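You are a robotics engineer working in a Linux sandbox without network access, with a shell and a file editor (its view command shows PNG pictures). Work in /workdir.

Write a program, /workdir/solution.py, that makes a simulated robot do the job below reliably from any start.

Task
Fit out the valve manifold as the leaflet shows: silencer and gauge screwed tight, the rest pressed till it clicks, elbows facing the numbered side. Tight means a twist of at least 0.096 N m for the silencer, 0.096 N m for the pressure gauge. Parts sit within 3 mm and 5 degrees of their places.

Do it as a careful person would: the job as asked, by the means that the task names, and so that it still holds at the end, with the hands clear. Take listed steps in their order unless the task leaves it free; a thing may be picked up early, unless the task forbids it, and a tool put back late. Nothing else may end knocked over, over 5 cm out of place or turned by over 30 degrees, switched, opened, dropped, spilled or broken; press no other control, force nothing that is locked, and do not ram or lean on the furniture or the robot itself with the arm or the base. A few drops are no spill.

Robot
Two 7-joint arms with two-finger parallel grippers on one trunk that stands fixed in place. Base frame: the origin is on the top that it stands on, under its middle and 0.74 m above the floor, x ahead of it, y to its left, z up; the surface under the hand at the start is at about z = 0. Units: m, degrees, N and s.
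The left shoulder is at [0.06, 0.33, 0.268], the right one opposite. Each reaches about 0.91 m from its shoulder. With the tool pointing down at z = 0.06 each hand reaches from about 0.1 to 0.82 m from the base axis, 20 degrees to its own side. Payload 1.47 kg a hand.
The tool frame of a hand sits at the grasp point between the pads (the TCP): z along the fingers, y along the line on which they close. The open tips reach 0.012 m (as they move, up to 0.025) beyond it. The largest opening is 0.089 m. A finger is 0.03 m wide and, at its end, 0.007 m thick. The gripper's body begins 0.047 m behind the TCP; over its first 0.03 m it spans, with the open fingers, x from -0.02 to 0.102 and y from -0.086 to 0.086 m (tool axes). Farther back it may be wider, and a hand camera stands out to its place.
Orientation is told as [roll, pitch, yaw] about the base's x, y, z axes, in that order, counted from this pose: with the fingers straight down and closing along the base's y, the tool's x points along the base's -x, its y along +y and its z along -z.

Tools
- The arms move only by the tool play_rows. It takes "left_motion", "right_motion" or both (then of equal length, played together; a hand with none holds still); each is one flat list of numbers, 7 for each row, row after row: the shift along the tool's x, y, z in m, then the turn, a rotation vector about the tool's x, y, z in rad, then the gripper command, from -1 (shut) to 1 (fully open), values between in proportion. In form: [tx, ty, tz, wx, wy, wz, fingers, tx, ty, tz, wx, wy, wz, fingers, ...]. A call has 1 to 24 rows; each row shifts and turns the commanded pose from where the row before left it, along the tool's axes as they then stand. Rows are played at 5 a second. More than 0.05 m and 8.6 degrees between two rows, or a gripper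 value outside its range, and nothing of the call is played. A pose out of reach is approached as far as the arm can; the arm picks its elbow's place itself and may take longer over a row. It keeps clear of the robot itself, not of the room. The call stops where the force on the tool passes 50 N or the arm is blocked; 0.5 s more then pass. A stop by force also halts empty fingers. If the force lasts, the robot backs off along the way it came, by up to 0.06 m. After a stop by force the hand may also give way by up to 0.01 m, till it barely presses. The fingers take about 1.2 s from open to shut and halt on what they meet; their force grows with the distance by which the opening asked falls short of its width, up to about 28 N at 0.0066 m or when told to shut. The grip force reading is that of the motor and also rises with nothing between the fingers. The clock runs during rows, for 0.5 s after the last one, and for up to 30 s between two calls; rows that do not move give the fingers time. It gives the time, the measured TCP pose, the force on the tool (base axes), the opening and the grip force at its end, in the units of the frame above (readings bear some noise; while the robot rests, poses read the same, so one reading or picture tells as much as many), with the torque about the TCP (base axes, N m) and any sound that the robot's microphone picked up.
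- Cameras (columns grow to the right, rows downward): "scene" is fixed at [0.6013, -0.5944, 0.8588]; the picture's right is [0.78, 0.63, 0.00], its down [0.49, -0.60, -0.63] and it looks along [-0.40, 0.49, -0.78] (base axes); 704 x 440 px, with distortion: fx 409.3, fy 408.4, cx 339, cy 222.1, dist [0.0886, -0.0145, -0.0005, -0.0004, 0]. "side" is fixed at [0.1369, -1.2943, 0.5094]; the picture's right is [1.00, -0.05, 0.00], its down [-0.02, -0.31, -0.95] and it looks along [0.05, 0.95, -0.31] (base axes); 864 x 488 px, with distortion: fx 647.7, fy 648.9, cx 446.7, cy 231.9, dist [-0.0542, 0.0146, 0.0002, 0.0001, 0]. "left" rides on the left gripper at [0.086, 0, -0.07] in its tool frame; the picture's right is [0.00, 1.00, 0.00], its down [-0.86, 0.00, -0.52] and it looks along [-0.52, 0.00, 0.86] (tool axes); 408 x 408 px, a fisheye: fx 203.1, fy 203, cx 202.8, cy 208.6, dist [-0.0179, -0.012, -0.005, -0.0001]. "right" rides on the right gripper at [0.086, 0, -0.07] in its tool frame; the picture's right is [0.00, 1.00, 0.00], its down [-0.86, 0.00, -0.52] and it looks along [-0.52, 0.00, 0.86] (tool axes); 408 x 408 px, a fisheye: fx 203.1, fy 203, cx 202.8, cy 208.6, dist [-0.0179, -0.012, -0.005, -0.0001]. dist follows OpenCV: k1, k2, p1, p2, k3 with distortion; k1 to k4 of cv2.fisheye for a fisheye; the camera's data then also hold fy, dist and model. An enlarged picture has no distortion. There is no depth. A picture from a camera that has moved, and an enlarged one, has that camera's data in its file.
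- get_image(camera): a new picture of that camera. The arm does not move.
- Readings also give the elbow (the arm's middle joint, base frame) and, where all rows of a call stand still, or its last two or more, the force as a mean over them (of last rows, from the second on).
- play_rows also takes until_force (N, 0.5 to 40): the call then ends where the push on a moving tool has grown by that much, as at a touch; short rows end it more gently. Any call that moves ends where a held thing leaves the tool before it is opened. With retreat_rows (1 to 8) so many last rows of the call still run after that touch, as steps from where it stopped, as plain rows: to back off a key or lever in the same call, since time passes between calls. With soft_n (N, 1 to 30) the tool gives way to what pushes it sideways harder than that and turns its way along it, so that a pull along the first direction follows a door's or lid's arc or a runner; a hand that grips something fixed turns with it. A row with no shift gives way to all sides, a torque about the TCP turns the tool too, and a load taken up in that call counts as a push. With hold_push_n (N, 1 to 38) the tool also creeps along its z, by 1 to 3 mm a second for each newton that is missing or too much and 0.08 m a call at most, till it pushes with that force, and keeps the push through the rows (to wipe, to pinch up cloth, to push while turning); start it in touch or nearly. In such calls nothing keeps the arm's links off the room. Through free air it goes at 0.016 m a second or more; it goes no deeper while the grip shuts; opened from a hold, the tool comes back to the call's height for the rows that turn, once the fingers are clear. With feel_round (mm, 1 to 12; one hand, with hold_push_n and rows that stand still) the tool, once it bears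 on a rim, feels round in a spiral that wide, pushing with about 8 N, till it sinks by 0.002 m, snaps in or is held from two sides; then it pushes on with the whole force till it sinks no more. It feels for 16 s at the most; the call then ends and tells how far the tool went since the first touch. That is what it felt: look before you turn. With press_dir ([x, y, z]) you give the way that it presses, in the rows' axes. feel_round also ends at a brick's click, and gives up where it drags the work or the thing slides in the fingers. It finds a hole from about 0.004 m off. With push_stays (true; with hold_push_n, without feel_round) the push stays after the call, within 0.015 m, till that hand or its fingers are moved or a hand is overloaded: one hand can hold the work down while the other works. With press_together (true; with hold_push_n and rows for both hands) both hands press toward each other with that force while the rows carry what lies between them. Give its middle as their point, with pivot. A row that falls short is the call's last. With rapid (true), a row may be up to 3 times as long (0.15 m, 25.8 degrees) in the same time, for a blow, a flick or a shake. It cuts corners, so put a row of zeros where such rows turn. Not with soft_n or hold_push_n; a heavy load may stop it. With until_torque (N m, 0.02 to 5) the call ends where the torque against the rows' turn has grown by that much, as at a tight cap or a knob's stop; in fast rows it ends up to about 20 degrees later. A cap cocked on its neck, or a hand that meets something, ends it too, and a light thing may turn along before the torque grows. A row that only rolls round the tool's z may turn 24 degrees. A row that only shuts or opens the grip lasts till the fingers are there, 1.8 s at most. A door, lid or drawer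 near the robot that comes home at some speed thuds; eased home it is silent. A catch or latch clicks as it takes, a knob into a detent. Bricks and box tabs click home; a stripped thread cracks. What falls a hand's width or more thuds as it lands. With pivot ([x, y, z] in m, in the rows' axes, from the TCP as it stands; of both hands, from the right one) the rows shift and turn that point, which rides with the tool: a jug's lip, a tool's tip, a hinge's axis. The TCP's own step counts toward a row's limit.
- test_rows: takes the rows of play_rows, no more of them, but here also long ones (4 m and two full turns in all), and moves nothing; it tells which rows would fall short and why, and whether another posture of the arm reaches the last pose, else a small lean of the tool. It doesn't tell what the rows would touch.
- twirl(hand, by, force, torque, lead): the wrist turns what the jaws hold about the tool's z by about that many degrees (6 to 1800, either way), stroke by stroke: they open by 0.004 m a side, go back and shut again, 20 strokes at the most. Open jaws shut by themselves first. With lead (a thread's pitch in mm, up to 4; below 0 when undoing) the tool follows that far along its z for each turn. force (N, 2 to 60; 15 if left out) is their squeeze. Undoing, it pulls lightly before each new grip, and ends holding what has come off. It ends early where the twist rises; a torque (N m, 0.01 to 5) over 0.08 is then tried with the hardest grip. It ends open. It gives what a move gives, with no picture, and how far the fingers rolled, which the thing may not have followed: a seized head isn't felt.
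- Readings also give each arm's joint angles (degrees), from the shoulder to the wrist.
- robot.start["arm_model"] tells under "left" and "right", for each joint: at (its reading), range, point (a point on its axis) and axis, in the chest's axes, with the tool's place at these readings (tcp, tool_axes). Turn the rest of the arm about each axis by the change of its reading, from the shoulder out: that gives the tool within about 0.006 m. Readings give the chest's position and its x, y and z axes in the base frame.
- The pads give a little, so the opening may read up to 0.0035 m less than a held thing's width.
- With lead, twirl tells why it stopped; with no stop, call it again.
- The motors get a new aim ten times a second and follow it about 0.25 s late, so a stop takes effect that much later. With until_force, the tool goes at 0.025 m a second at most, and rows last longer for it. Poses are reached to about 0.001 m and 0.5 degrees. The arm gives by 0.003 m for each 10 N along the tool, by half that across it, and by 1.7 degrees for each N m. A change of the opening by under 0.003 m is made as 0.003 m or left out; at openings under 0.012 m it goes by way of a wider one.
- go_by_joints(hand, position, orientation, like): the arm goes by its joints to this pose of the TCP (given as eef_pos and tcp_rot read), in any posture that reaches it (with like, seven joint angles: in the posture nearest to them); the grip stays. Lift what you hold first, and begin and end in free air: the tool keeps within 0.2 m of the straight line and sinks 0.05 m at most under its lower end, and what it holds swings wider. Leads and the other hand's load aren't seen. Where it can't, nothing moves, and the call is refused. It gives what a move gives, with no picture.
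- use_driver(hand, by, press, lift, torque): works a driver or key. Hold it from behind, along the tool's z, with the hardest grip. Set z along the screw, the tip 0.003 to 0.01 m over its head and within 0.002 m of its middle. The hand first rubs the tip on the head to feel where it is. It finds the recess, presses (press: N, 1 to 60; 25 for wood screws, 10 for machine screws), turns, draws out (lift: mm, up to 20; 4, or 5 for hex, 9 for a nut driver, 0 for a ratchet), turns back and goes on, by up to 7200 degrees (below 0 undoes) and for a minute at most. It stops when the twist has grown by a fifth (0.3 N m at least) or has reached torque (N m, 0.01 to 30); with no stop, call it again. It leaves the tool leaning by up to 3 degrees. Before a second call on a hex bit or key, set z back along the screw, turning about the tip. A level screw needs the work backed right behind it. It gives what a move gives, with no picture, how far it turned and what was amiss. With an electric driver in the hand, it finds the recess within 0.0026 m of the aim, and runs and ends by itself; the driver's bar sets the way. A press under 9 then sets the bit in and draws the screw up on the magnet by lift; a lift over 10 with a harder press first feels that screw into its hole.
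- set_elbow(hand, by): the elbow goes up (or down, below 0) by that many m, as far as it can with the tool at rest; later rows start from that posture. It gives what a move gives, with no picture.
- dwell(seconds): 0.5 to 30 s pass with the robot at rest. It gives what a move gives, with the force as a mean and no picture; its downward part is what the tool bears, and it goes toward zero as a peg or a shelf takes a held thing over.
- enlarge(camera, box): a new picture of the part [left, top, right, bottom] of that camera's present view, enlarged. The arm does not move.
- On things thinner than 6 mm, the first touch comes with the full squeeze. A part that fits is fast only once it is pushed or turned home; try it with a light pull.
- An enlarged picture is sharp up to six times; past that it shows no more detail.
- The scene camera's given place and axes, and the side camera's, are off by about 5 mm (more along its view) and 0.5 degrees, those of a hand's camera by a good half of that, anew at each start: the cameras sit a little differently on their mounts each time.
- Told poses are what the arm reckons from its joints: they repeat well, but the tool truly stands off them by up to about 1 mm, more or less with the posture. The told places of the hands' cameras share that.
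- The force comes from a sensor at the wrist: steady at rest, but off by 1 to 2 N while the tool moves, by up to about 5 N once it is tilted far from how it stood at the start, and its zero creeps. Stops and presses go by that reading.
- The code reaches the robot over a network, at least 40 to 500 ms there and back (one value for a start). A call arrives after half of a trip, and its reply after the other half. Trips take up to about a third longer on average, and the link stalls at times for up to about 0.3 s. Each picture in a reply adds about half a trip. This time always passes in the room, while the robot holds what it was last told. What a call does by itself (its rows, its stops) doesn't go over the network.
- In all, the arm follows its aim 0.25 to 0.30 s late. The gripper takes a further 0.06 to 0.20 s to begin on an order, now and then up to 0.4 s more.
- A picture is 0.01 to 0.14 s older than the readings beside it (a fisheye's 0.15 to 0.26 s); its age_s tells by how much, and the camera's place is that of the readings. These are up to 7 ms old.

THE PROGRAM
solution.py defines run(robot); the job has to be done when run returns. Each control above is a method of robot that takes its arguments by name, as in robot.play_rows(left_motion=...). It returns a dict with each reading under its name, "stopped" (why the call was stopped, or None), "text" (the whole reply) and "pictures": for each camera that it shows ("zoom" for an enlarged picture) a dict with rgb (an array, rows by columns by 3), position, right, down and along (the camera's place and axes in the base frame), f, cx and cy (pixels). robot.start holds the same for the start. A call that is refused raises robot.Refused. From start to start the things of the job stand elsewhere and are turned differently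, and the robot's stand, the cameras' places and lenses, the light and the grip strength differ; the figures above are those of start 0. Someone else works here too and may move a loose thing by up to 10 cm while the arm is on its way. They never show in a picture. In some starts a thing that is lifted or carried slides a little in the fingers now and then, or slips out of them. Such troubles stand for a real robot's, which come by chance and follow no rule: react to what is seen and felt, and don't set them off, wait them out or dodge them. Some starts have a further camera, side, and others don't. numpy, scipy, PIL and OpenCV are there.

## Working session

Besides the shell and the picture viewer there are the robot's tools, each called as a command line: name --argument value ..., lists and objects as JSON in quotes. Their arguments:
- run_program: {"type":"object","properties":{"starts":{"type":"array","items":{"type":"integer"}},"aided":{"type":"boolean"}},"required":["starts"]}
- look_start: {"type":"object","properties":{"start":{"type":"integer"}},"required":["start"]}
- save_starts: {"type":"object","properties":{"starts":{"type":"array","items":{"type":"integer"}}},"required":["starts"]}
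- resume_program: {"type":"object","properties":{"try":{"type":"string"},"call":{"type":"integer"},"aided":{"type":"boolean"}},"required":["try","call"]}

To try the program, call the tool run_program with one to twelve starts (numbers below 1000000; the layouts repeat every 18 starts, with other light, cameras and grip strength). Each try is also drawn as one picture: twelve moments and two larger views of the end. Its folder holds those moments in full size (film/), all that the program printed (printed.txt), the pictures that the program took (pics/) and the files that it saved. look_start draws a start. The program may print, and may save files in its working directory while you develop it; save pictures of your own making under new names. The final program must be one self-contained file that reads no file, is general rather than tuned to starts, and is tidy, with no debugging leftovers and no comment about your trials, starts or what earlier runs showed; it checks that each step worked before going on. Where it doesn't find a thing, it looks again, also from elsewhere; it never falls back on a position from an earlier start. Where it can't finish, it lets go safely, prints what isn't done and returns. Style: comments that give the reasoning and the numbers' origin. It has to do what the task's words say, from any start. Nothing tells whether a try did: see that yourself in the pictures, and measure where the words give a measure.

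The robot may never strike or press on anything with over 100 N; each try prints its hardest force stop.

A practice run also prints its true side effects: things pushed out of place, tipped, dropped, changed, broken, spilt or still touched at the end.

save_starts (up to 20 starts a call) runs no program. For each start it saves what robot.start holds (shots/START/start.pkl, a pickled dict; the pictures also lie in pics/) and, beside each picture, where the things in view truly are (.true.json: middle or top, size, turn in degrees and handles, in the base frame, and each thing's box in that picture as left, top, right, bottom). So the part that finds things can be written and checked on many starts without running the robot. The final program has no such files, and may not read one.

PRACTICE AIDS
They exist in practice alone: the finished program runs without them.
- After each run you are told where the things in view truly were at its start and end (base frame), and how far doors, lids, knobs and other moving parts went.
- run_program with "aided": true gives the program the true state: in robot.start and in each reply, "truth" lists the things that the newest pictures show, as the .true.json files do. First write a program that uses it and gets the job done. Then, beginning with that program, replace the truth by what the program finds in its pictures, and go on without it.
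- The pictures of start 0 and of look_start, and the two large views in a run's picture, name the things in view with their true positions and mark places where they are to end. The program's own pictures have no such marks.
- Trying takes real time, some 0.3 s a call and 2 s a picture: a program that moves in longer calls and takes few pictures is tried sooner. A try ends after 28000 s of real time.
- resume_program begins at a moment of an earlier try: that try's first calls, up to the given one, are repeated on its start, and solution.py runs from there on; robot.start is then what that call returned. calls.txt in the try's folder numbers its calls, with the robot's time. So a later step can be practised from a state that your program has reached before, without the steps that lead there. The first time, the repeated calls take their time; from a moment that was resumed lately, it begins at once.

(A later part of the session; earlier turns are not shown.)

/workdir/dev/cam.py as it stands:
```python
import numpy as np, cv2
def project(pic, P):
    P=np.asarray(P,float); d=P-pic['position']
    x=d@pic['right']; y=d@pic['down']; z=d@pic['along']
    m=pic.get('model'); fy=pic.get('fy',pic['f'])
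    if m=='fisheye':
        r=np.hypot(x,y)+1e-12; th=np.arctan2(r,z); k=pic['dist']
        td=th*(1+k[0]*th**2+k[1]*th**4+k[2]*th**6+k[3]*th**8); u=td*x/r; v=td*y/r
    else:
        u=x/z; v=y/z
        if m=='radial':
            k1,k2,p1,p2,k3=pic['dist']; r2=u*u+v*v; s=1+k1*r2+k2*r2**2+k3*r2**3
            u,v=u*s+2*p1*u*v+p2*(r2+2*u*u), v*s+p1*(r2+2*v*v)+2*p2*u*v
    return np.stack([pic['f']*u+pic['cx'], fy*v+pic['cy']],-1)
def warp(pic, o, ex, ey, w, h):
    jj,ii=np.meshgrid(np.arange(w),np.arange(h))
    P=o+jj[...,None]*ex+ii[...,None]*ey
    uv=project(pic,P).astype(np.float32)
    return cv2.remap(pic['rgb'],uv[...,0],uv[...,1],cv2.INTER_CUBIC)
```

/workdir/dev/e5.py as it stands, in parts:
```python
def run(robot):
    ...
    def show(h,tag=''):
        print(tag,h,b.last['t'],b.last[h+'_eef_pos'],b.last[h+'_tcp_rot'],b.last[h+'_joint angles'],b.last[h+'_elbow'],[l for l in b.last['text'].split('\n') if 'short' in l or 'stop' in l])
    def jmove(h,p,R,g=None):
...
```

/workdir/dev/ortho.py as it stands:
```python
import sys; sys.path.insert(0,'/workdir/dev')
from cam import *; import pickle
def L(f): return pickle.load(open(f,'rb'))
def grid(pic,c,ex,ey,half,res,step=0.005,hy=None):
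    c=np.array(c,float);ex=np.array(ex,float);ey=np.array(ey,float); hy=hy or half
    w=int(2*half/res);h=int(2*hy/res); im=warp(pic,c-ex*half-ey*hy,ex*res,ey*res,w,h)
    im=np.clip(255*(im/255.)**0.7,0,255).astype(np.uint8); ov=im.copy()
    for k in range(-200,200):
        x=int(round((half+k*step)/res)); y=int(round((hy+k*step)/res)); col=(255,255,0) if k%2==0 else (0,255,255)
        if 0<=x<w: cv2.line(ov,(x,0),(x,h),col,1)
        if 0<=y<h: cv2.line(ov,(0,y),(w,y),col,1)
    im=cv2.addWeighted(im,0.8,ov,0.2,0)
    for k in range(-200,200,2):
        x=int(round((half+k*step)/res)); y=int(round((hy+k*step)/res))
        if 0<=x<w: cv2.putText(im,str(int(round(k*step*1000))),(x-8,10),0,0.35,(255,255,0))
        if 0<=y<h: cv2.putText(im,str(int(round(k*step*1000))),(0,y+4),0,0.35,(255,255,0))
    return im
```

View /tmp/a.png

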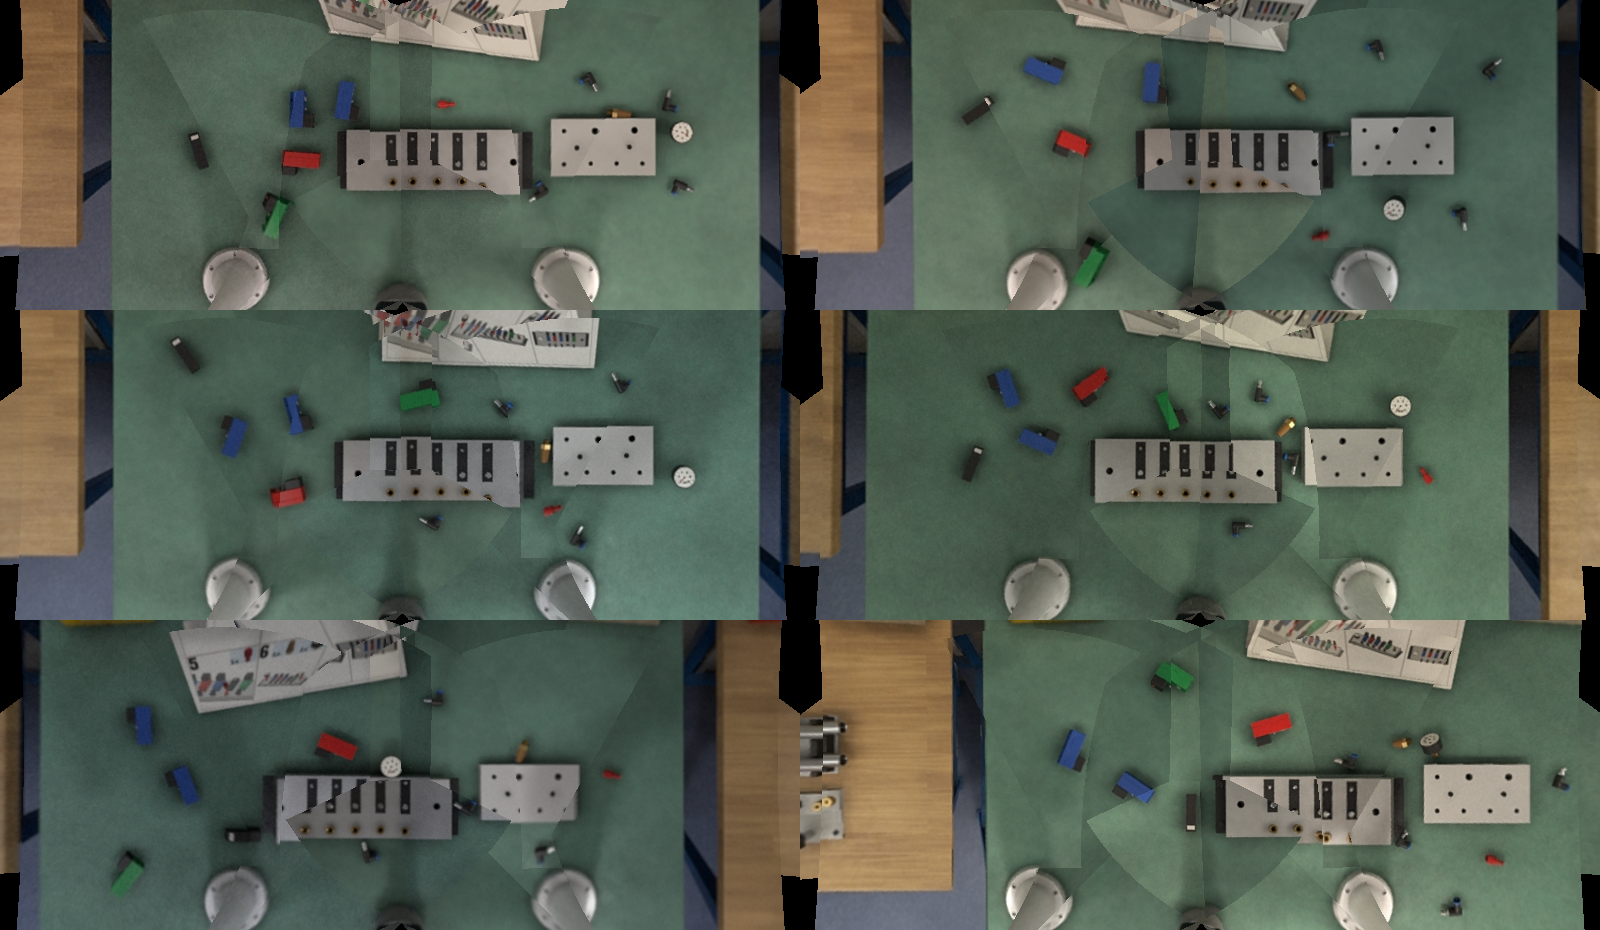

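View /tmp/b.png

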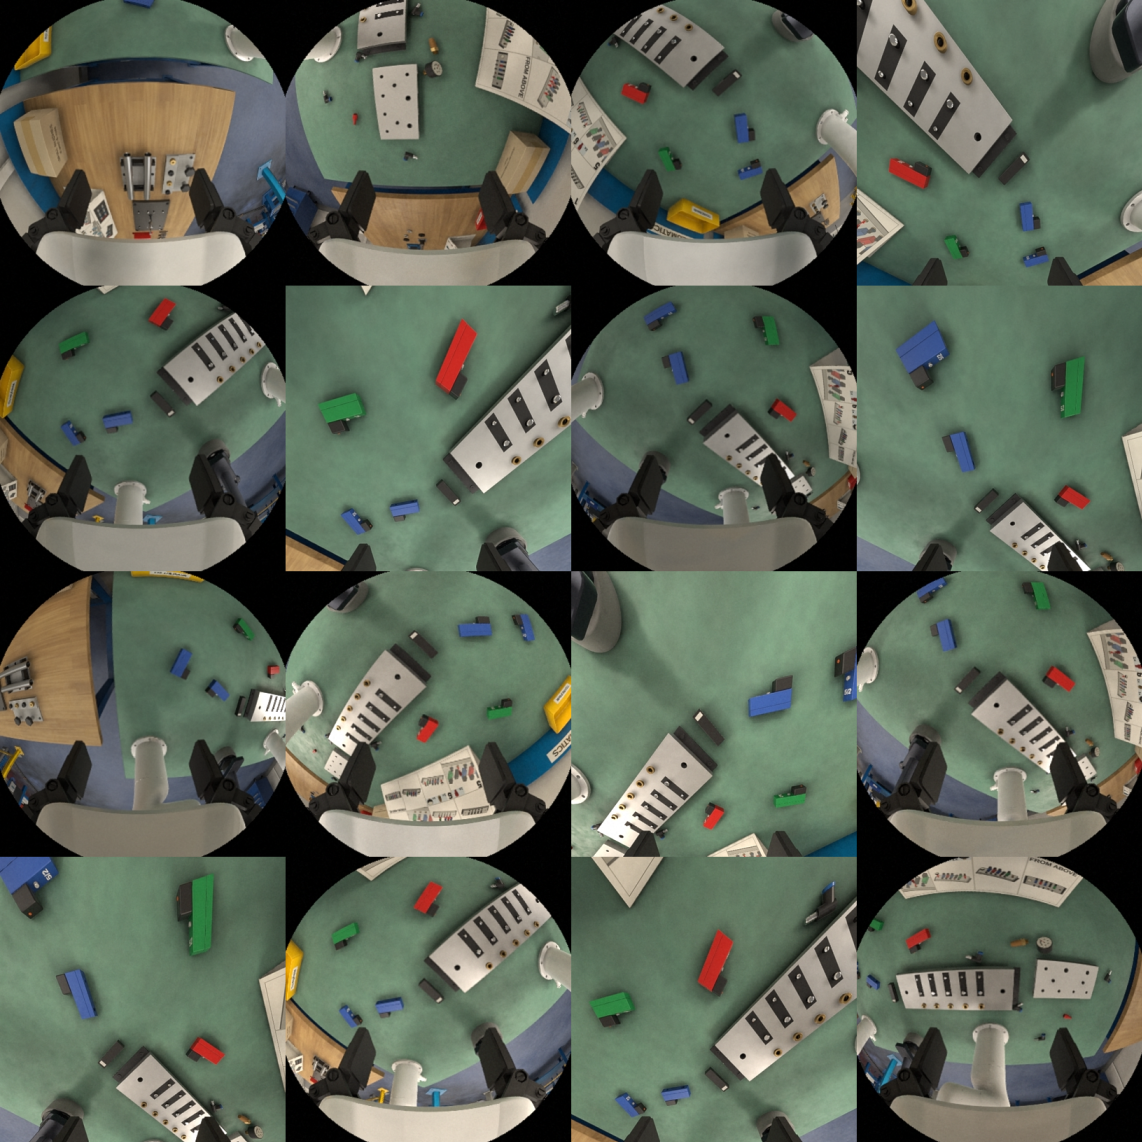

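```bash
cd /workdir; cat > dev/p0_head.py <<'EOF'
"""Fit out the valve manifold as its leaflet shows."""
import math

import cv2
import numpy as np
from scipy.spatial import ConvexHull
from scipy.spatial.transform import Rotation

MM = 0.001
X, Y, Z = np.eye(3)
HANDS = ("left", "right")
SIDE = {"left": 1, "right": -1}
OTHER = {"left": "right", "right": "left"}


# ---------------------------------------------------------------- poses

def unit(v):
    return np.asarray(v, float) / np.linalg.norm(v)


def pose(R=None, p=(0, 0, 0)):
    T = np.eye(4)
    T[:3, :3] = np.eye(3) if R is None else R
    T[:3, 3] = p
    return T


def shift(x=0.0, y=0.0, z=0.0):
    return pose(p=(x, y, z))


def turn(axis, degrees):
    return pose(cv2.Rodrigues(unit(axis) * math.radians(degrees))[0])


def twist(v):
    """Pose from a shift (m) and a rotation vector (rad)."""
    return pose(cv2.Rodrigues(np.array(v[3:6], float))[0], v[:3])


def inv(T):
    return pose(T[:3, :3].T, -T[:3, :3].T @ T[:3, 3])


def apply(T, points):
    return np.asarray(points) @ T[:3, :3].T + T[:3, 3]


def rotvec(T):
    return Rotation.from_matrix(T[:3, :3]).as_rotvec()


def angle(T):
    return math.degrees(np.linalg.norm(rotvec(T)))


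def frame(z, x, p=(0, 0, 0)):
    """Pose with that z axis and with its x axis as near to x as can be."""
    z = unit(z)
    x = unit(x - z * np.dot(x, z))
    return pose(np.stack([x, np.cross(z, x), z], 1), p)


def moved(T, by):
    """T shifted along the base's axes."""
    return pose(T[:3, :3], T[:3, 3] + by)


DOWN = np.diag([-1.0, 1.0, -1.0])  # the tool's axes at roll = pitch = yaw = 0


def tool_pose(position, rpy):
    return pose(Rotation.from_euler("xyz", rpy, degrees=True).as_matrix() @ DOWN, position)


EOF
cat > dev/p1_shape.py <<'EOF'
# ---------------------------------------------------------------- shapes

class Solid:
    """A convex piece of one colour. A mark is a flat patch printed on another piece."""

    def __init__(self, colour, points, mark=False):
        self.colour, self.mark = colour, mark
        self.points = np.array(points, float) * MM
        self.planes = np.unique(ConvexHull(self.points).equations.round(7), axis=0)

    def crossing(self, origin, rays):
        """Where each ray origin + t * ray enters and leaves the piece (a miss: enter > leave)."""
        height = self.planes[:, :3] @ origin + self.planes[:, 3]
        slope = rays @ self.planes[:, :3].T
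        t = -height / np.where(np.abs(slope) < 1e-12, 1e-12, slope)
        return np.where(slope <= -1e-12, t, -np.inf).max(1), np.where(slope > -1e-12, t, np.inf).min(1)

    def distance(self, points):
        """Distance to the farthest face: never more than the true one, negative inside."""
        return (points @ self.planes[:, :3].T + self.planes[:, 3]).max(1)


def box(colour, xs, ys, zs, mark=False):
    return Solid(colour, [(x, y, z) for x in xs for y in ys for z in zs], mark)


def lathe(colour, profile, at=(0, 0, 0), axis=Z, sides=20, mark=False):
    """A round piece from (height, diameter) pairs along an axis."""
    a = np.arange(sides) * 2 * np.pi / sides
    points = [(d / 2 * math.cos(t), d / 2 * math.sin(t), h) for h, d in profile for t in a]
    return Solid(colour, apply(frame(axis, Y if abs(axis[1]) < 0.5 else X, at), points), mark)


EOF
cat > dev/p2_view.py <<'EOF'
# ---------------------------------------------------------------- pictures

class View:
    """A hand camera's picture, with the tool's pose at that moment."""

    def __init__(self, picture, tool, eye):
        self.data, self.tool, self.eye = picture, tool, eye
        self.rgb = picture["rgb"].astype(np.float32)
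        self.smooth = cv2.GaussianBlur(self.rgb, (0, 0), 0.8)

    @property
    def camera(self):
        return self.tool @ self.eye.mount

    def pixels(self, points, T=None):
        """Pixels of points; T takes them into the camera's frame (default: from the base's)."""
        return pixels(self.data, apply(inv(self.camera) if T is None else T, points))

    def inside(self, uv, margin=3):
        h, w = self.rgb.shape[:2]
        ok = (uv[..., 0] > margin) & (uv[..., 0] < w - 1 - margin) \
            & (uv[..., 1] > margin) & (uv[..., 1] < h - 1 - margin)
        if self.data.get("model") == "fisheye":  # the picture is a disc as wide as the frame
            ok &= np.hypot(uv[..., 0] - self.data["cx"], uv[..., 1] - self.data["cy"]) < w / 2 - margin
        return ok

    def sample(self, uv, image=None):
        uv = uv.astype(np.float32)
        return cv2.remap(self.smooth if image is None else image, uv[..., 0], uv[..., 1],
                         cv2.INTER_LINEAR, borderMode=cv2.BORDER_REPLICATE)


def pixels(lens, points):
    """Pixels of points given in the camera's frame: OpenCV's fisheye model, or a pinhole."""
    x, y, z = np.moveaxis(points, -1, 0)
    if lens.get("model") == "fisheye":
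        r = np.hypot(x, y) + 1e-12
        t = np.arctan2(r, z)
        bent = np.minimum(t, 1.3)  # the polynomial holds only within the lens's field
        scale = t * np.polyval(list(lens["dist"][::-1]) + [1], bent * bent) / r
    else:
        scale = 1 / np.maximum(z, 1e-4)
    return np.stack([lens["f"] * x * scale + lens["cx"],
                     lens.get("fy", lens["f"]) * y * scale + lens["cy"]], -1)


def rims(view, solids, T, screens=(), spacing=4):
    """Points on the visible outlines of the solids (T: their frame into the camera's).

    Returns the points, the outward normals in the picture and the colours inside.
    Screens are (solids, pose in the camera's frame) of other things that may hide them.
    """
    origin = inv(T)[:3, 3]
    out = []
    for solid in solids:
        seen = apply(T, solid.points)
        if seen[:, 2].min() < 0.02:
            continue
        corners = solid.points[cv2.convexHull((seen[:, :2] / seen[:, 2:]).astype(np.float32) * 1000,
                                              returnPoints=False).ravel()]
        corners = np.vstack([corners, corners[:1]])
        along = np.r_[0, np.cumsum(np.linalg.norm(np.diff(view.pixels(corners, T), axis=0), axis=1))]
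        s = np.arange(spacing / 2, along[-1], max(spacing, along[-1] / 250))
        points, ahead, behind = (np.stack([np.interp((s + d) % along[-1], along, c) for c in corners.T], 1)
                                 for d in (0, 2.5, -2.5))
        uv = view.pixels(points, T)
        chord = view.pixels(ahead, T) - view.pixels(behind, T)
        length = np.linalg.norm(chord, axis=1)
        keep = (length > 4.6) & view.inside(uv, 6)  # a short chord means a corner
        normals = np.stack([chord[:, 1], -chord[:, 0]], 1) / np.maximum(length, 1e-9)[:, None]
        # A point is of no use where another piece hides it or goes on in the same colour.
        beyond = points + 0.04 * (points - solid.points.mean(0))
        for other in solids:
            if other is not solid and not other.mark:
                enter, leave = other.crossing(origin, beyond - origin)
                same = other.colour == solid.colour and not solid.mark
                keep &= ~((enter < leave) & (same | (enter < 0.99)))
        for others, S in screens:
            there = inv(S)
            rays = apply(there @ T, beyond) - there[:3, 3]
            for other in others:
                enter, leave = other.crossing(there[:3, 3], rays)
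                keep &= ~((enter < leave) & (leave > 0) & ((enter < 0.99) | (other.colour == solid.colour)))
        out.append((points[keep], normals[keep], np.full(keep.sum(), solid.colour)))
    if not out:
        return np.zeros((0, 3)), np.zeros((0, 2)), np.zeros(0, int)
    return [np.concatenate(part) for part in zip(*out)]


def edges(view, uv, normals, colours, reach):
    """Along each normal, the offset (px) of the best edge within reach, and its strength."""
    span = int(math.ceil(reach)) + 4
    steps = np.arange(-span, span + 1)
    profile = view.sample(uv[:, None] + steps[None, :, None] * normals[:, None])
    inner, outer = profile[:, :-4], profile[:, 4:]
    # A change of hue counts for more than one of brightness, which a shadow also makes.
    ratio = np.log(outer + 12) - np.log(inner + 12)
    bright = ratio.mean(2, keepdims=True)
    contrast = np.sqrt(bright[..., 0] ** 2 + 9 * ((ratio - bright) ** 2).sum(2))
    likeness = np.take_along_axis(view.eye.classes(profile), colours[:, None, None], 2)[..., 0]
    contrast *= 0.15 + np.maximum(likeness[:, :-4] - likeness[:, 4:], 0)
    offsets = steps[2:-2]
    best = (contrast * np.exp(-0.5 * (offsets / (0.8 * reach)) ** 2))[:, 2:-2].argmax(1) + 2
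    # The edge lies at the centroid of the steepest change between the colours on its two sides.
    rows = np.arange(len(uv))
    way = outer[rows, best] - inner[rows, best]
    slope = np.einsum("ijk,ik->ij", profile[:, 2:] - profile[:, :-2], way)
    around = best[:, None] + 1 + np.arange(-3, 4)
    slope = np.take_along_axis(slope, around, 1)
    weight = np.maximum(slope - 0.4 * slope.max(1, keepdims=True), 0) + 1e-9
    return (weight * steps[1:-1][around]).sum(1) / weight.sum(1), contrast[rows, best]


def fit(sights, sigma, reaches):
    """Least-squares fit of outlines to the pictures' edges.

    sights: (view, solids, place, screens), where place(x) is the solids' pose in that camera's
    frame for the unknowns x. These start at 0 and have the prior spread sigma.
    Returns x and the share of the outlines that ends on an edge.
    """
    sigma = np.array(sigma, float)
    x, share = np.zeros(len(sigma)), 0.0
    for reach in reaches:
        gaps, slopes, trust = [], [], []
        for view, solids, place, screens in sights:
            points, normals, colours = rims(view, solids, place(x), screens)
            if len(points) < 5:
                continue
            uv = view.pixels(points, place(x))
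            offset, strength = edges(view, uv, normals, colours, reach)
            slopes.append(np.stack([((view.pixels(points, place(x + d)) - uv) * normals).sum(1) * 1000
                                    for d in np.diag(sigma / 1000)], 1))
            gaps.append(offset)
            trust.append(np.clip(strength / 0.15 - 0.3, 0, 1))
        if not gaps:
            return x, 0.0
        gaps, J, trust = np.concatenate(gaps), np.concatenate(slopes), np.concatenate(trust)
        step = np.zeros(len(x))
        for scale in (reach / 2, reach / 3, reach / 4, reach / 4):
            # Cauchy weights; neighbouring points err alike, so each counts as good to 2 px.
            w = trust / (1 + ((gaps - J @ step) / scale) ** 2) / 4
            step = np.linalg.solve(J.T @ (w[:, None] * J) + np.eye(len(x)), J.T @ (w * gaps) - x / sigma)
        x = x + step * sigma
        share = float(np.mean(trust * (np.abs(gaps - J @ step) < 1.5)))
    return x, share


EOF
cat > dev/t_col.py <<'EOF'
import sys,glob,pickle,json; sys.path.insert(0,'/workdir/dev')
from ortho import *
import matplotlib
EOF
python3 -c "import matplotlib; print('mpl')"; python3 -c "
import sys,glob; sys.path.insert(0,'dev')
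from ortho import *
# chroma scatter of zoom views, normalised by the mat
tiles=[]
for s in (20,25,26,27,32,33):
    D=L(f'runs/008_start{s}/survey.pkl')
    for h in ('left','right'):
        ims=[cv2.GaussianBlur(v['pic']['rgb'].astype(np.float32),(0,0),1.0) for v in D['views'] if v['h']==h and 'zoom' in v['tag']]
        meds=[]
        for im in ims:
            a=im.reshape(-1,3); m=(a[:,1]>a[:,0]*1.1)&(a[:,1]>a[:,2]*1.03); meds.append(np.median(a[m],0))
        print(s,h,[m.round(0).tolist() for m in meds])
        a=np.concatenate([(im/m).reshape(-1,3) for im,m in zip(ims,meds)]); raw=np.concatenate([im.reshape(-1,3) for im in ims])
        l=np.log(a+0.08); u=l[:,0]-l[:,1]; v=l[:,2]-l[:,1]
        T=np.zeros((300,350,3),np.uint8); x=np.clip((u+1.3)*100,0,349).astype(int); y=np.clip((1.6-v)*100,0,299).astype(int)
        T[y,x]=np.clip(raw*1.5,0,255); 
        for k in range(-2,5): cv2.line(T,(130+50*k,0),(130+50*k,299),(60,60,60)); cv2.line(T,(0,160-50*k),(349,160-50*k),(60,60,60))
        tiles.append(T)
cv2.imwrite('/tmp/a.png',np.vstack([np.hstack(tiles[i:i+4]) for i in (0,4,8)])[...,::-1])
"
```

```text
20 left [[77.0, 93.0, 80.0], [80.0, 98.0, 83.0], [70.0, 86.0, 73.0]]
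20 right [[88.0, 108.0, 91.0], [91.0, 111.0, 94.0], [84.0, 104.0, 87.0]]
25 left [[80.0, 97.0, 80.0], [82.0, 100.0, 82.0], [88.0, 106.0, 88.0]]
25 right [[59.0, 78.0, 68.0], [66.0, 87.0, 75.0], [71.0, 93.0, 81.0]]
26 left [[81.0, 104.0, 91.0], [75.0, 98.0, 84.0], [80.0, 102.0, 89.0]]
26 right [[72.0, 95.0, 85.0], [74.0, 99.0, 88.0], [79.0, 105.0, 94.0]]
27 left [[69.0, 89.0, 73.0], [70.0, 91.0, 74.0], [73.0, 94.0, 77.0]]
27 right [[71.0, 91.0, 72.0], [73.0, 94.0, 75.0], [76.0, 97.0, 77.0]]
32 left [[71.0, 95.0, 87.0], [69.0, 92.0, 85.0], [70.0, 91.0, 84.0]]
32 right [[72.0, 93.0, 83.0], [68.0, 88.0, 78.0], [61.0, 81.0, 71.0]]
33 left [[91.0, 114.0, 95.0], [101.0, 128.0, 106.0], [94.0, 119.0, 98.0]]
33 right [[115.0, 141.0, 115.0], [101.0, 125.0, 101.0], [97.0, 120.0, 97.0]]Traceback (most recent call last):
  File "<string>", line 1, in <module>
    import matplotlib; print('mpl')
    ^^^^^^^^^^^^^^^^^
ModuleNotFoundError: No module named 'matplotlib'
```

View /tmp/a.png

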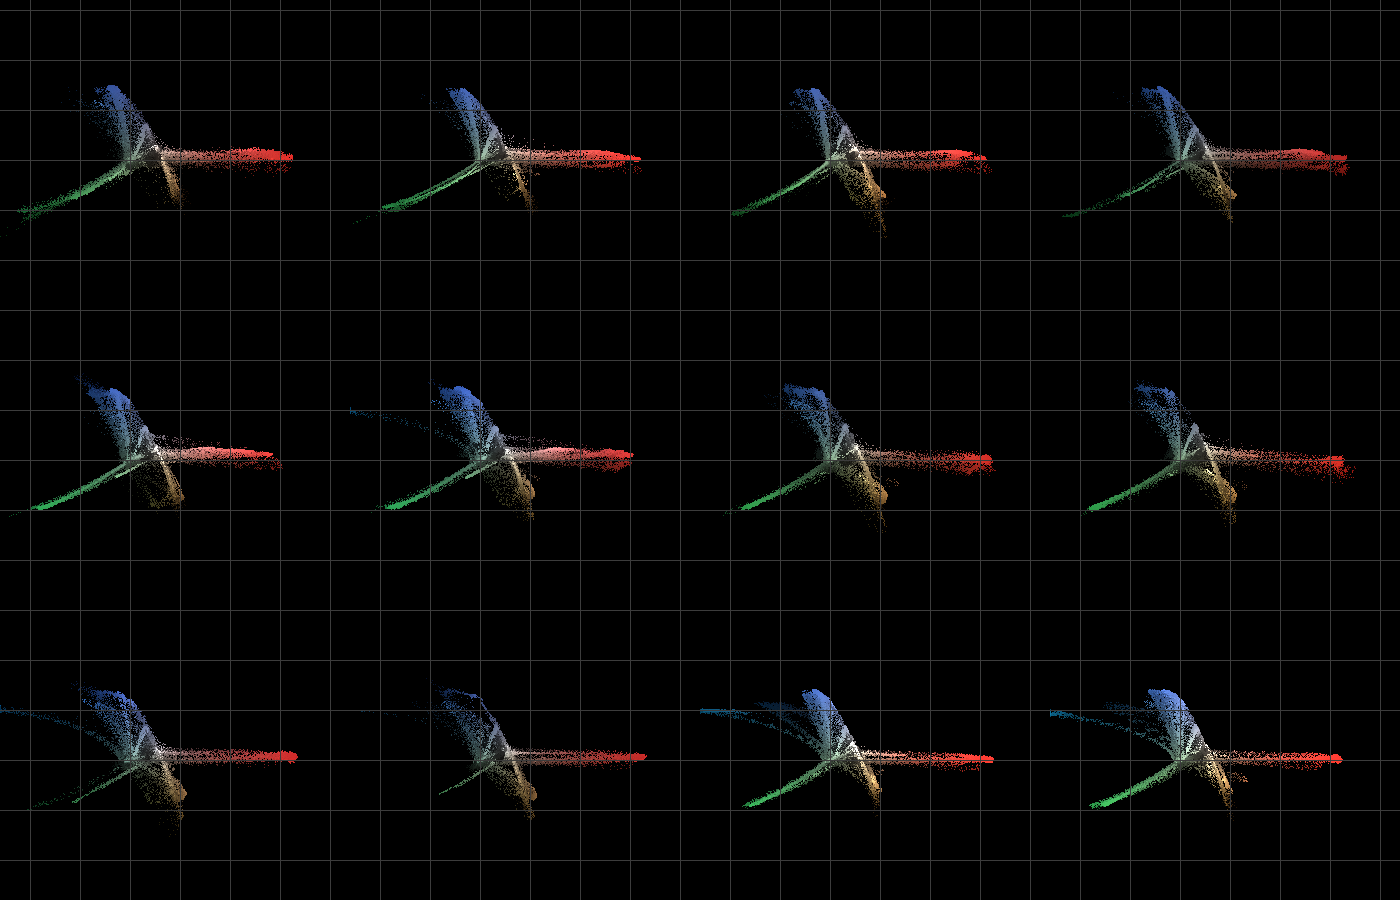

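```bash
cd /workdir; cat > dev/p3_eye.py <<'EOF'
MAT, DARK, LIGHT, RED, GREEN, BLUE, BRASS = range(7)


def ramp(v, low, high):
    return np.clip((v - low) / (high - low), 0, 1)


class Eye:
    """What is known of one hand's camera: its place on the tool and how it shows the mat."""

    def __init__(self, picture, tool):
        axes = np.stack([picture[k] for k in ("right", "down", "along")], 1)
        self.mount = inv(tool) @ pose(Rotation.from_matrix(axes).as_matrix(), picture["position"])
        self.lens = {k: v for k, v in picture.items() if k != "rgb"}
        self.size = picture["rgb"].shape[0]
        self.learn_mat(picture["rgb"])

    def learn_mat(self, rgb):
        """The mat is the greenest large area; its colour serves as the white balance."""
        colours = cv2.blur(rgb.astype(np.float32), (5, 5))[:len(rgb) * 3 // 5].reshape(-1, 3)
        colours = colours[colours.sum(1) > 60]
        logs = np.log(colours + 6)
        hue = logs[:, [0, 2]] - logs[:, 1:2]
        order = np.argsort(hue.sum(1))
        near = order[len(order) // 20:len(order) // 5]
        for _ in range(3):
            near = np.linalg.norm(hue - np.median(hue[near], 0), axis=1) < 0.1
        self.mat = np.median(colours[near], 0)

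    def classes(self, rgb):
        """Each pixel's membership of MAT ... BRASS.

        With u = log(red / green) and v = log(blue / green), taken against the mat, grey lies at
        (0.24, 0.12), red at (1.4, 0), blue at (-0.15, 0.7), green at (-0.85, -0.45) and brass at
        (0.5, -0.35), in light and shade alike. The ramps stand about half way between these.
        """
        logs = np.log(rgb / self.mat + 0.08)
        u, v = logs[..., 0] - logs[..., 1], logs[..., 2] - logs[..., 1]
        red = ramp(u + 0.5 * v, 0.55, 0.85)
        blue = ramp(v - 0.5 * u, 0.2, 0.4)
        green = ramp(-u, 0.2, 0.45) * ramp(-v, 0.0, 0.15)
        brass = ramp(0.5 * u - v, 0.12, 0.3) * ramp(u, 0.1, 0.25) * (1 - red)
        plain = np.clip(1 - red - blue - green - brass, 0, 1)
        level = logs.mean(-1)
        grey = np.maximum(ramp(u + 0.5 * v, 0.09, 0.2), np.maximum(ramp(-level, 1.0, 1.3), ramp(level, 0.55, 0.75)))
        light = ramp(level, -0.35, 0.05)
        return np.stack([plain * (1 - grey), plain * grey * (1 - light), plain * grey * light,
                         red, green, blue, brass], -1).astype(np.float32)


EOF
cat > dev/lib.py <<'EOF'
import glob,pickle,sys,time,json
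src=''.join(open(f).read() for f in sorted(glob.glob('/workdir/dev/p[0-9]*.py')))
exec(compile(src,'sol','exec'))
def L(f): return pickle.load(open(f,'rb'))
def survey(s,run='*'):
    D=L(glob.glob(f'/workdir/runs/{run}_start{s}/survey.pkl')[-1]); st=D['start']
    eyes={h:Eye(st['pictures'][h],tool_pose(st[h+'_eef_pos'],st[h+'_tcp_rot'])) for h in HANDS}
    V={(v['h'],v['tag']):View(v['pic'],pose(v['pose'][1],v['pose'][0]),eyes[v['h']]) for v in D['views']}
    return D,eyes,V
PAL=np.array([[60,110,80],[0,0,0],[255,255,255],[255,0,0],[0,255,0],[0,0,255],[255,180,0]],np.float32)
def overlay(view,solids,T,screens=(),k=2,im=None,reach=3):
    if im is None: im=cv2.resize(np.clip(255*(view.rgb/255)**0.75,0,255).astype(np.uint8),None,fx=k,fy=k,interpolation=cv2.INTER_CUBIC)
    P,N,C=rims(view,solids,T,screens)
    if len(P):
        uv=view.pixels(P,T); off,st=edges(view,uv,N,C,reach)
        for a,o,s in zip(uv,off,st):
            cv2.circle(im,tuple(((a+0.5)*k-0.5).round().astype(int).tolist()),1,(255,255,0) if abs(o)<1.5 and s>0.1 else (255,0,255),-1)
    return im
def sheet(ims,cols,f='/tmp/a.png',scale=1):
    h=max(i.shape[0] for i in ims); w=max(i.shape[1] for i in ims); n=-(-len(ims)//cols)
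    W=np.zeros((h*n,w*cols,3),np.uint8)
    for k,i in enumerate(ims): W[k//cols*h:k//cols*h+i.shape[0],k%cols*w:k%cols*w+i.shape[1]]=i
    cv2.imwrite(f,cv2.resize(W,None,fx=scale,fy=scale,interpolation=cv2.INTER_AREA)[...,::-1])
EOF
cat > dev/t_ba.py <<'EOF'
exec(open('/workdir/dev/lib.py').read())
def manifold(g):
    Lh,Dh,H,pitch,gx,gl,gw,hy,px=g
    S=[box(LIGHT,(-Dh,Dh),(-Lh,Lh),(-0.01,0),mark=True)]
    for k in range(-2,3):
        S.append(box(DARK,(gx-gl,gx+gl),(k*pitch-gw,k*pitch+gw),(0,0.3),mark=True))
    for s in (-1,1): S.append(lathe(DARK,[(0,13),(0.01,13)],(0,s*hy,0),mark=True))
    return S
g=[171,58,32,45,19.5,34,9,144,-45]
S=manifold(g)
def coarse(views):
    res=0.002; jj,ii=np.meshgrid(np.arange(600),np.arange(220)); P=np.stack([0.08+ii*res,-0.6+jj*res,0*ii+0.032],-1)
    acc=np.zeros((220,600),np.float32)
    for v in views:
        uv=v.pixels(P); c=v.eye.classes(v.sample(uv)); ok=v.inside(uv)&(uv[...,1]<235)
        acc+=ok*(c[...,LIGHT]-c[...,DARK])
    t=np.ones((58,171),np.float32)
    for k in range(-2,3): t[int(29+(19.5-34)/2):int(29+(19.5+34)/2),int(85.5+k*22.5-4.5):int(85.5+k*22.5+4.5)]=-3
    r=cv2.matchTemplate(acc,t,cv2.TM_CCORR); i,j=np.unravel_index(r.argmax(),r.shape)
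    return shift(0.08+(i+28.5)*res,-0.6+(j+85)*res,0.032)
if __name__=='__main__':
  ims=[]
  for s in (20,25,26,27,32,33):
    D,eyes,V=survey(s)
    for h in HANDS:
        M=coarse([V[h,'mid%d'%k] for k in range(3)])
        vs=[V[h,t] for t in ('mid0','mid1','mid2','side','zoom0','zoom1','zoom2')]
        def sights(vs): return [(v,S,(lambda x,v=v: inv(v.tool@v.eye.mount@twist(x[6:]))@M@twist(x[:6])),[]) for v in vs]
        sig=[.01,.01,.01,.002,.002,.03]+[.0025]*3+[.005]*3
        t=time.time(); x,sh=fit(sights(vs),sig,[6,4,3,2,2])
        MM_=M@twist(x[:6])
        print(s,h,eyes[h].mat.round(0),(MM_[:3,3]*1000).round(1),np.degrees(rotvec(MM_)).round(2),'cam',(x[6:9]*1000).round(1),np.degrees(x[9:]).round(2),round(sh,2),round(time.time()-t,2))
        if s in (20,33) and h=='right':
            for v,_,pl,_ in sights(vs)[4:]: ims.append(overlay(v,S,pl(x)))
  sheet(ims,3,scale=0.6)
EOF
python3 dev/t_ba.py
```

```text
20 left [72. 88. 75.] [301.2 -67.2  36.7] [0.03 0.02 0.  ] cam [-0.3  0.9  0.9] [-0.12  0.01  0.02] 0.88 0.13
20 right [72. 89. 75.] [299.9 -68.1  36.4] [0.05 0.03 0.  ] cam [ 3.3 -0.2  0.3] [ 0.09  0.05 -0.07] 0.9 0.13
25 left [81. 98. 81.] [301.2 -66.6  42.5] [0.05 0.01 0.3 ] cam [-1.6  4.9  3.8] [-0.24 -0.23  0.06] 0.9 0.13
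25 right [65. 85. 74.] [300.1 -69.1  37.2] [0.04 0.03 0.15] cam [ 1.1 -0.2  0.3] [-0.14 -0.34 -0.12] 0.9 0.12
26 left [ 79. 102.  89.] [299.5 -67.6  42.2] [ 0.06  0.02 -0.18] cam [1.4 3.7 3. ] [-0.12  0.4   0.22] 0.89 0.18
26 right [71. 94. 84.] [300.4 -69.5  44.5] [ 0.03  0.03 -0.2 ] cam [1.5 2.9 2.6] [-0.19 -0.27 -0.2 ] 0.91 0.18
27 left [63. 81. 66.] [300.4  30.1  32.9] [-0.05  0.02 -0.21] cam [-2.8  1.8  1.2] [-0.44  0.13 -0.13] 0.91 0.19
27 right [69. 89. 71.] [299.8  28.   39.6] [-0.01  0.03  0.01] cam [0.9 1.6 1.5] [-0.12 -0.08 -0.07] 0.93 0.17
32 left [61. 81. 74.] [251.   79.2  38.3] [-0.05  0.06 -0.39] cam [-0.7  1.6  1.5] [-0.19  0.17 -0.05] 0.87 0.18
32 right [67. 88. 78.] [250.6  77.8  40.9] [-0.07  0.05 -0.08] cam [-1.9  3.4  2.8] [ 0.1  -0.29 -0.1 ] 0.85 0.18
33 left [ 82. 104.  85.] [ 253.5 -214.7   38.8] [0.04 0.01 0.41] cam [2.5 3.5 2.6] [-0.13  0.23  0.17] 0.81 0.18
33 right [108. 136. 111.] [ 250.5 -218.7   40.3] [0.03 0.04 0.02] cam [-1.1  4.7  3.5] [-0.13 -0.07 -0.15] 0.84 0.2
```

View /tmp/a.png

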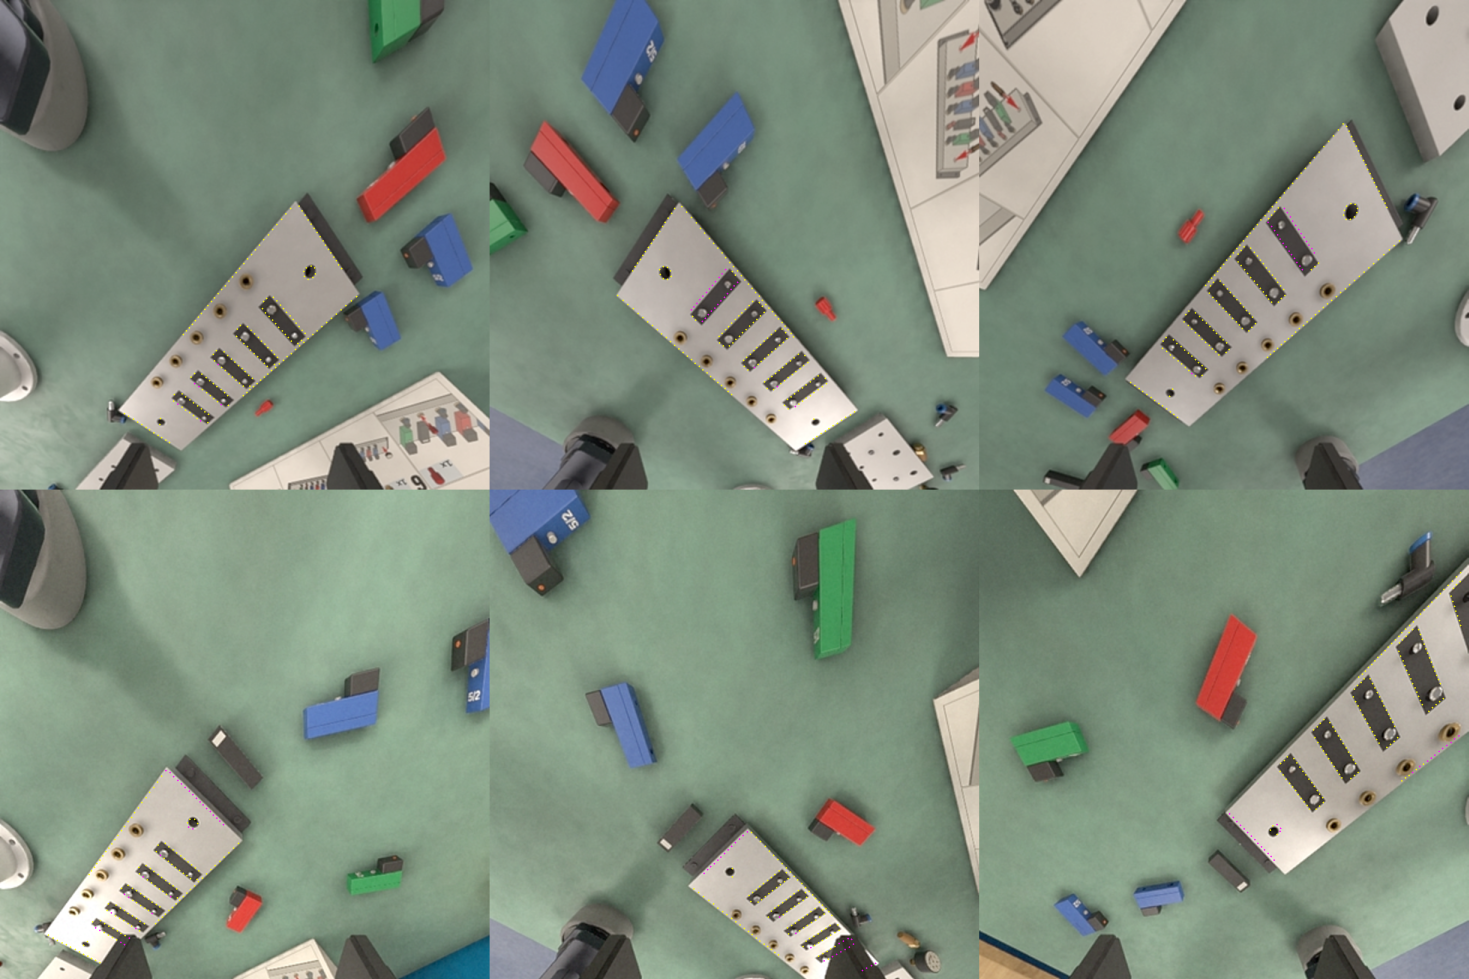

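```bash
cd /workdir; cat > dev/t_ba2.py <<'EOF'
exec(open('/workdir/dev/t_ba.py').read().split("if __name__")[0])
def sc(a,b): return np.diag([1+a,1+b,1,1])
G=np.array([175,60,46,20,35,9.2,147.5,-46,6.])
for it in range(2):
  out=[]
  Lh,Dh,pitch,gx,gl,gw,hy,px,ph=G
  top=[box(LIGHT,(-Dh,Dh),(-Lh,Lh),(-0.01,0),mark=True)]; gas=[box(DARK,(-gl,gl),(-gw,gw),(0,0.01),mark=True)]; hole=[lathe(DARK,[(0,13),(0.01,13)],mark=True)]
  col=[lathe(BRASS,[(0,16),(ph,16)])]
  for s in (20,25,26,27,32,33):
    D,eyes,V=survey(s)
    for h in HANDS:
        M=coarse([V[h,'mid%d'%k] for k in range(3)])
        vs=[V[h,t] for t in ('mid0','mid1','mid2','side','zoom0','zoom1','zoom2')]
        def sights(vs):
            o=[]
            for v in vs:
                B=lambda x,v=v: inv(v.tool@v.eye.mount@twist(x[6:12]))@M@twist(x[:6])
                o.append((v,top,lambda x,B=B:B(x)@sc(x[13]/Dh,x[12]/Lh),[]))
                for k in range(-2,3):
                    o.append((v,gas,lambda x,B=B,k=k:B(x)@shift((gx+x[15])*MM,k*(pitch+x[14])*MM)@sc(x[16]/gl,x[17]/gw),[]))
                    o.append((v,col,lambda x,B=B,k=k:B(x)@shift((px+x[19])*MM,k*(pitch+x[14])*MM)@np.diag([1,1,1+x[20]/ph,1]),[]))
                for k in (-1,1): o.append((v,hole,lambda x,B=B,k=k:B(x)@shift(0,k*(hy+x[18])*MM),[]))
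            return o
        sig=[.01,.01,.02,.002,.002,.03]+[.0025]*3+[.005]*3+[2]*9
        x,sh=fit(sights(vs),sig,[6,4,3,2])
        MM_=M@twist(x[:6]); out.append(np.r_[G+x[12:],MM_[2,3]*1000])
        if it: print(s,h,(MM_[:3,3]*1000).round(1),np.degrees(rotvec(MM_)).round(2),'cam',(x[6:9]*1000).round(1),round(sh,2),out[-1].round(1))
  G=np.mean(out,0)[:9]; print(np.mean(out,0).round(2), (np.mean(out,0)*46/G[2]).round(2))
EOF
python3 dev/t_ba2.py
```

```text
[175.69  60.29  45.15  20.01  34.75   9.27 148.28 -44.62   2.86  32.5 ] [179.01  61.42  46.    20.38  35.41   9.45 151.08 -45.46   2.92  33.11]
20 left [301.2 -70.2  28. ] [ 0.01 -0.02  0.04] cam [-0.1 -1.1 -0.7] 0.92 [176.3  60.5  45.4  20.1  35.    9.5 149.1 -44.8   0.9  28. ]
20 right [299.8 -68.9  29.7] [ 0.   -0.01  0.05] cam [ 1.7 -1.3 -0.7] 0.94 [175.3  60.2  45.1  20.1  34.7   9.3 148.2 -44.4   3.4  29.7]
25 left [300.9 -69.6  34.8] [ 0.05 -0.03  0.21] cam [-0.9  3.6  2.3] 0.93 [176.   60.4  45.3  20.1  34.9   9.3 148.8 -44.5   1.2  34.8]
25 right [300.  -69.9  30.9] [-0.01 -0.01  0.12] cam [-0.4 -1.5 -0.9] 0.95 [175.2  60.1  45.   20.   34.6   9.2 148.1 -44.5   3.6  30.9]
26 left [299.6 -70.8  34.2] [ 0.01 -0.02 -0.15] cam [3.5 0.7 0.5] 0.94 [176.8  60.6  45.4  20.2  34.9   9.3 149.2 -44.7   1.   34.2]
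26 right [300.2 -70.2  38.8] [-0.03 -0.01 -0.1 ] cam [-0.1  2.4  1.5] 0.96 [175.3  60.2  45.1  20.   34.7   9.3 148.2 -44.3   3.2  38.8]
27 left [300.3  30.1  25.4] [-0.02 -0.01 -0.07] cam [-1.3  0.7  0.2] 0.94 [175.6  60.3  45.1  20.1  34.8   9.3 148.3 -44.8   3.9  25.4]
27 right [299.6  29.7  32.7] [-0.03  0.    0.04] cam [-0.3  0.3  0.1] 0.93 [175.5  60.2  45.2  20.   34.8   9.3 148.4 -44.5   1.   32.7]
32 left [249.6  80.3  30.5] [-0.02  0.   -0.23] cam [0.1 0.6 0.3] 0.94 [176.2  60.6  45.2  19.9  34.6   9.1 148.6 -44.8   0.9  30.5]
32 right [249.5  80.4  34.7] [-0.05  0.   -0.02] cam [-3.7  2.4  1.6] 0.92 [175.6  60.4  45.   19.9  34.4   9.  148.2 -43.8   2.   34.7]
33 left [ 251.9 -221.9   30.1] [-0.01 -0.01  0.38] cam [2.7 1.2 0.7] 0.88 [176.4  60.4  45.2  20.2  35.    9.5 148.7 -44.8   2.4  30.1]
33 right [ 250.1 -220.2   38.9] [-0.02  0.   -0.  ] cam [-0.2  3.4  2.1] 0.94 [175.1  59.9  44.9  19.7  34.7   9.3 148.  -44.5   1.9  38.9]
[175.77  60.31  45.16  20.03  34.76   9.28 148.47 -44.54   2.12  32.4 ] [179.02  61.43  46.    20.4   35.4    9.45 151.22 -45.37   2.16  33.  ]
```

```bash
cd /workdir; cat > dev/t_fin.py <<'EOF'
exec(open('/workdir/dev/lib.py').read())
def finger(hw=16,th=6.3,th2=13,r=3.5,step=9,r2=3.5):
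    def plate(y0,y1,z1,r):
        out=[(s*hw,-40) for s in (-1,1)]+[(s*(hw-r+r*math.cos(t)),z1-r+r*math.sin(t)) for s in (-1,1) for t in np.linspace(0,np.pi/2,4)]
        return Solid(DARK,[(x,y,z) for x,z in out for y in (y0,y1)])
    return [plate(0,th,0,r),plate(th-1,th2,-step,r2)]
F=finger()
st=L('shots/1/start.pkl'); eye=Eye(st['pictures']['right'],tool_pose(st['right_eef_pos'],st['right_tcp_rot']))
p=L('runs/003_start1/manz.pkl'); v=View(p,np.eye(4),eye)
def sights(v,F,w=0.0887): return [(v,F,(lambda x,s=s: inv(v.eye.mount@twist(x))@turn(Z,90-90*s)@shift(0,w/2,0.012)),[]) for s in (1,-1)]
x,sh=fit(sights(v,F),[.003]*3+[.005]*3,[12,8,4,2]); print((x[:3]*1000).round(2),np.degrees(x[3:]).round(2),sh)
v.rgb=np.clip(v.rgb*2.5,0,255)
im=None
for _,_,pl,_ in sights(v,F): im=overlay(v,F,pl(x),k=5,im=im)
sheet([im[1250:,:700],im[1250:,1340:]],2)
EOF
python3 dev/t_fin.py
```

```text
[-2.2   0.75 -0.04] [ 0.   -0.05  0.02] 0.8021050095558167
```

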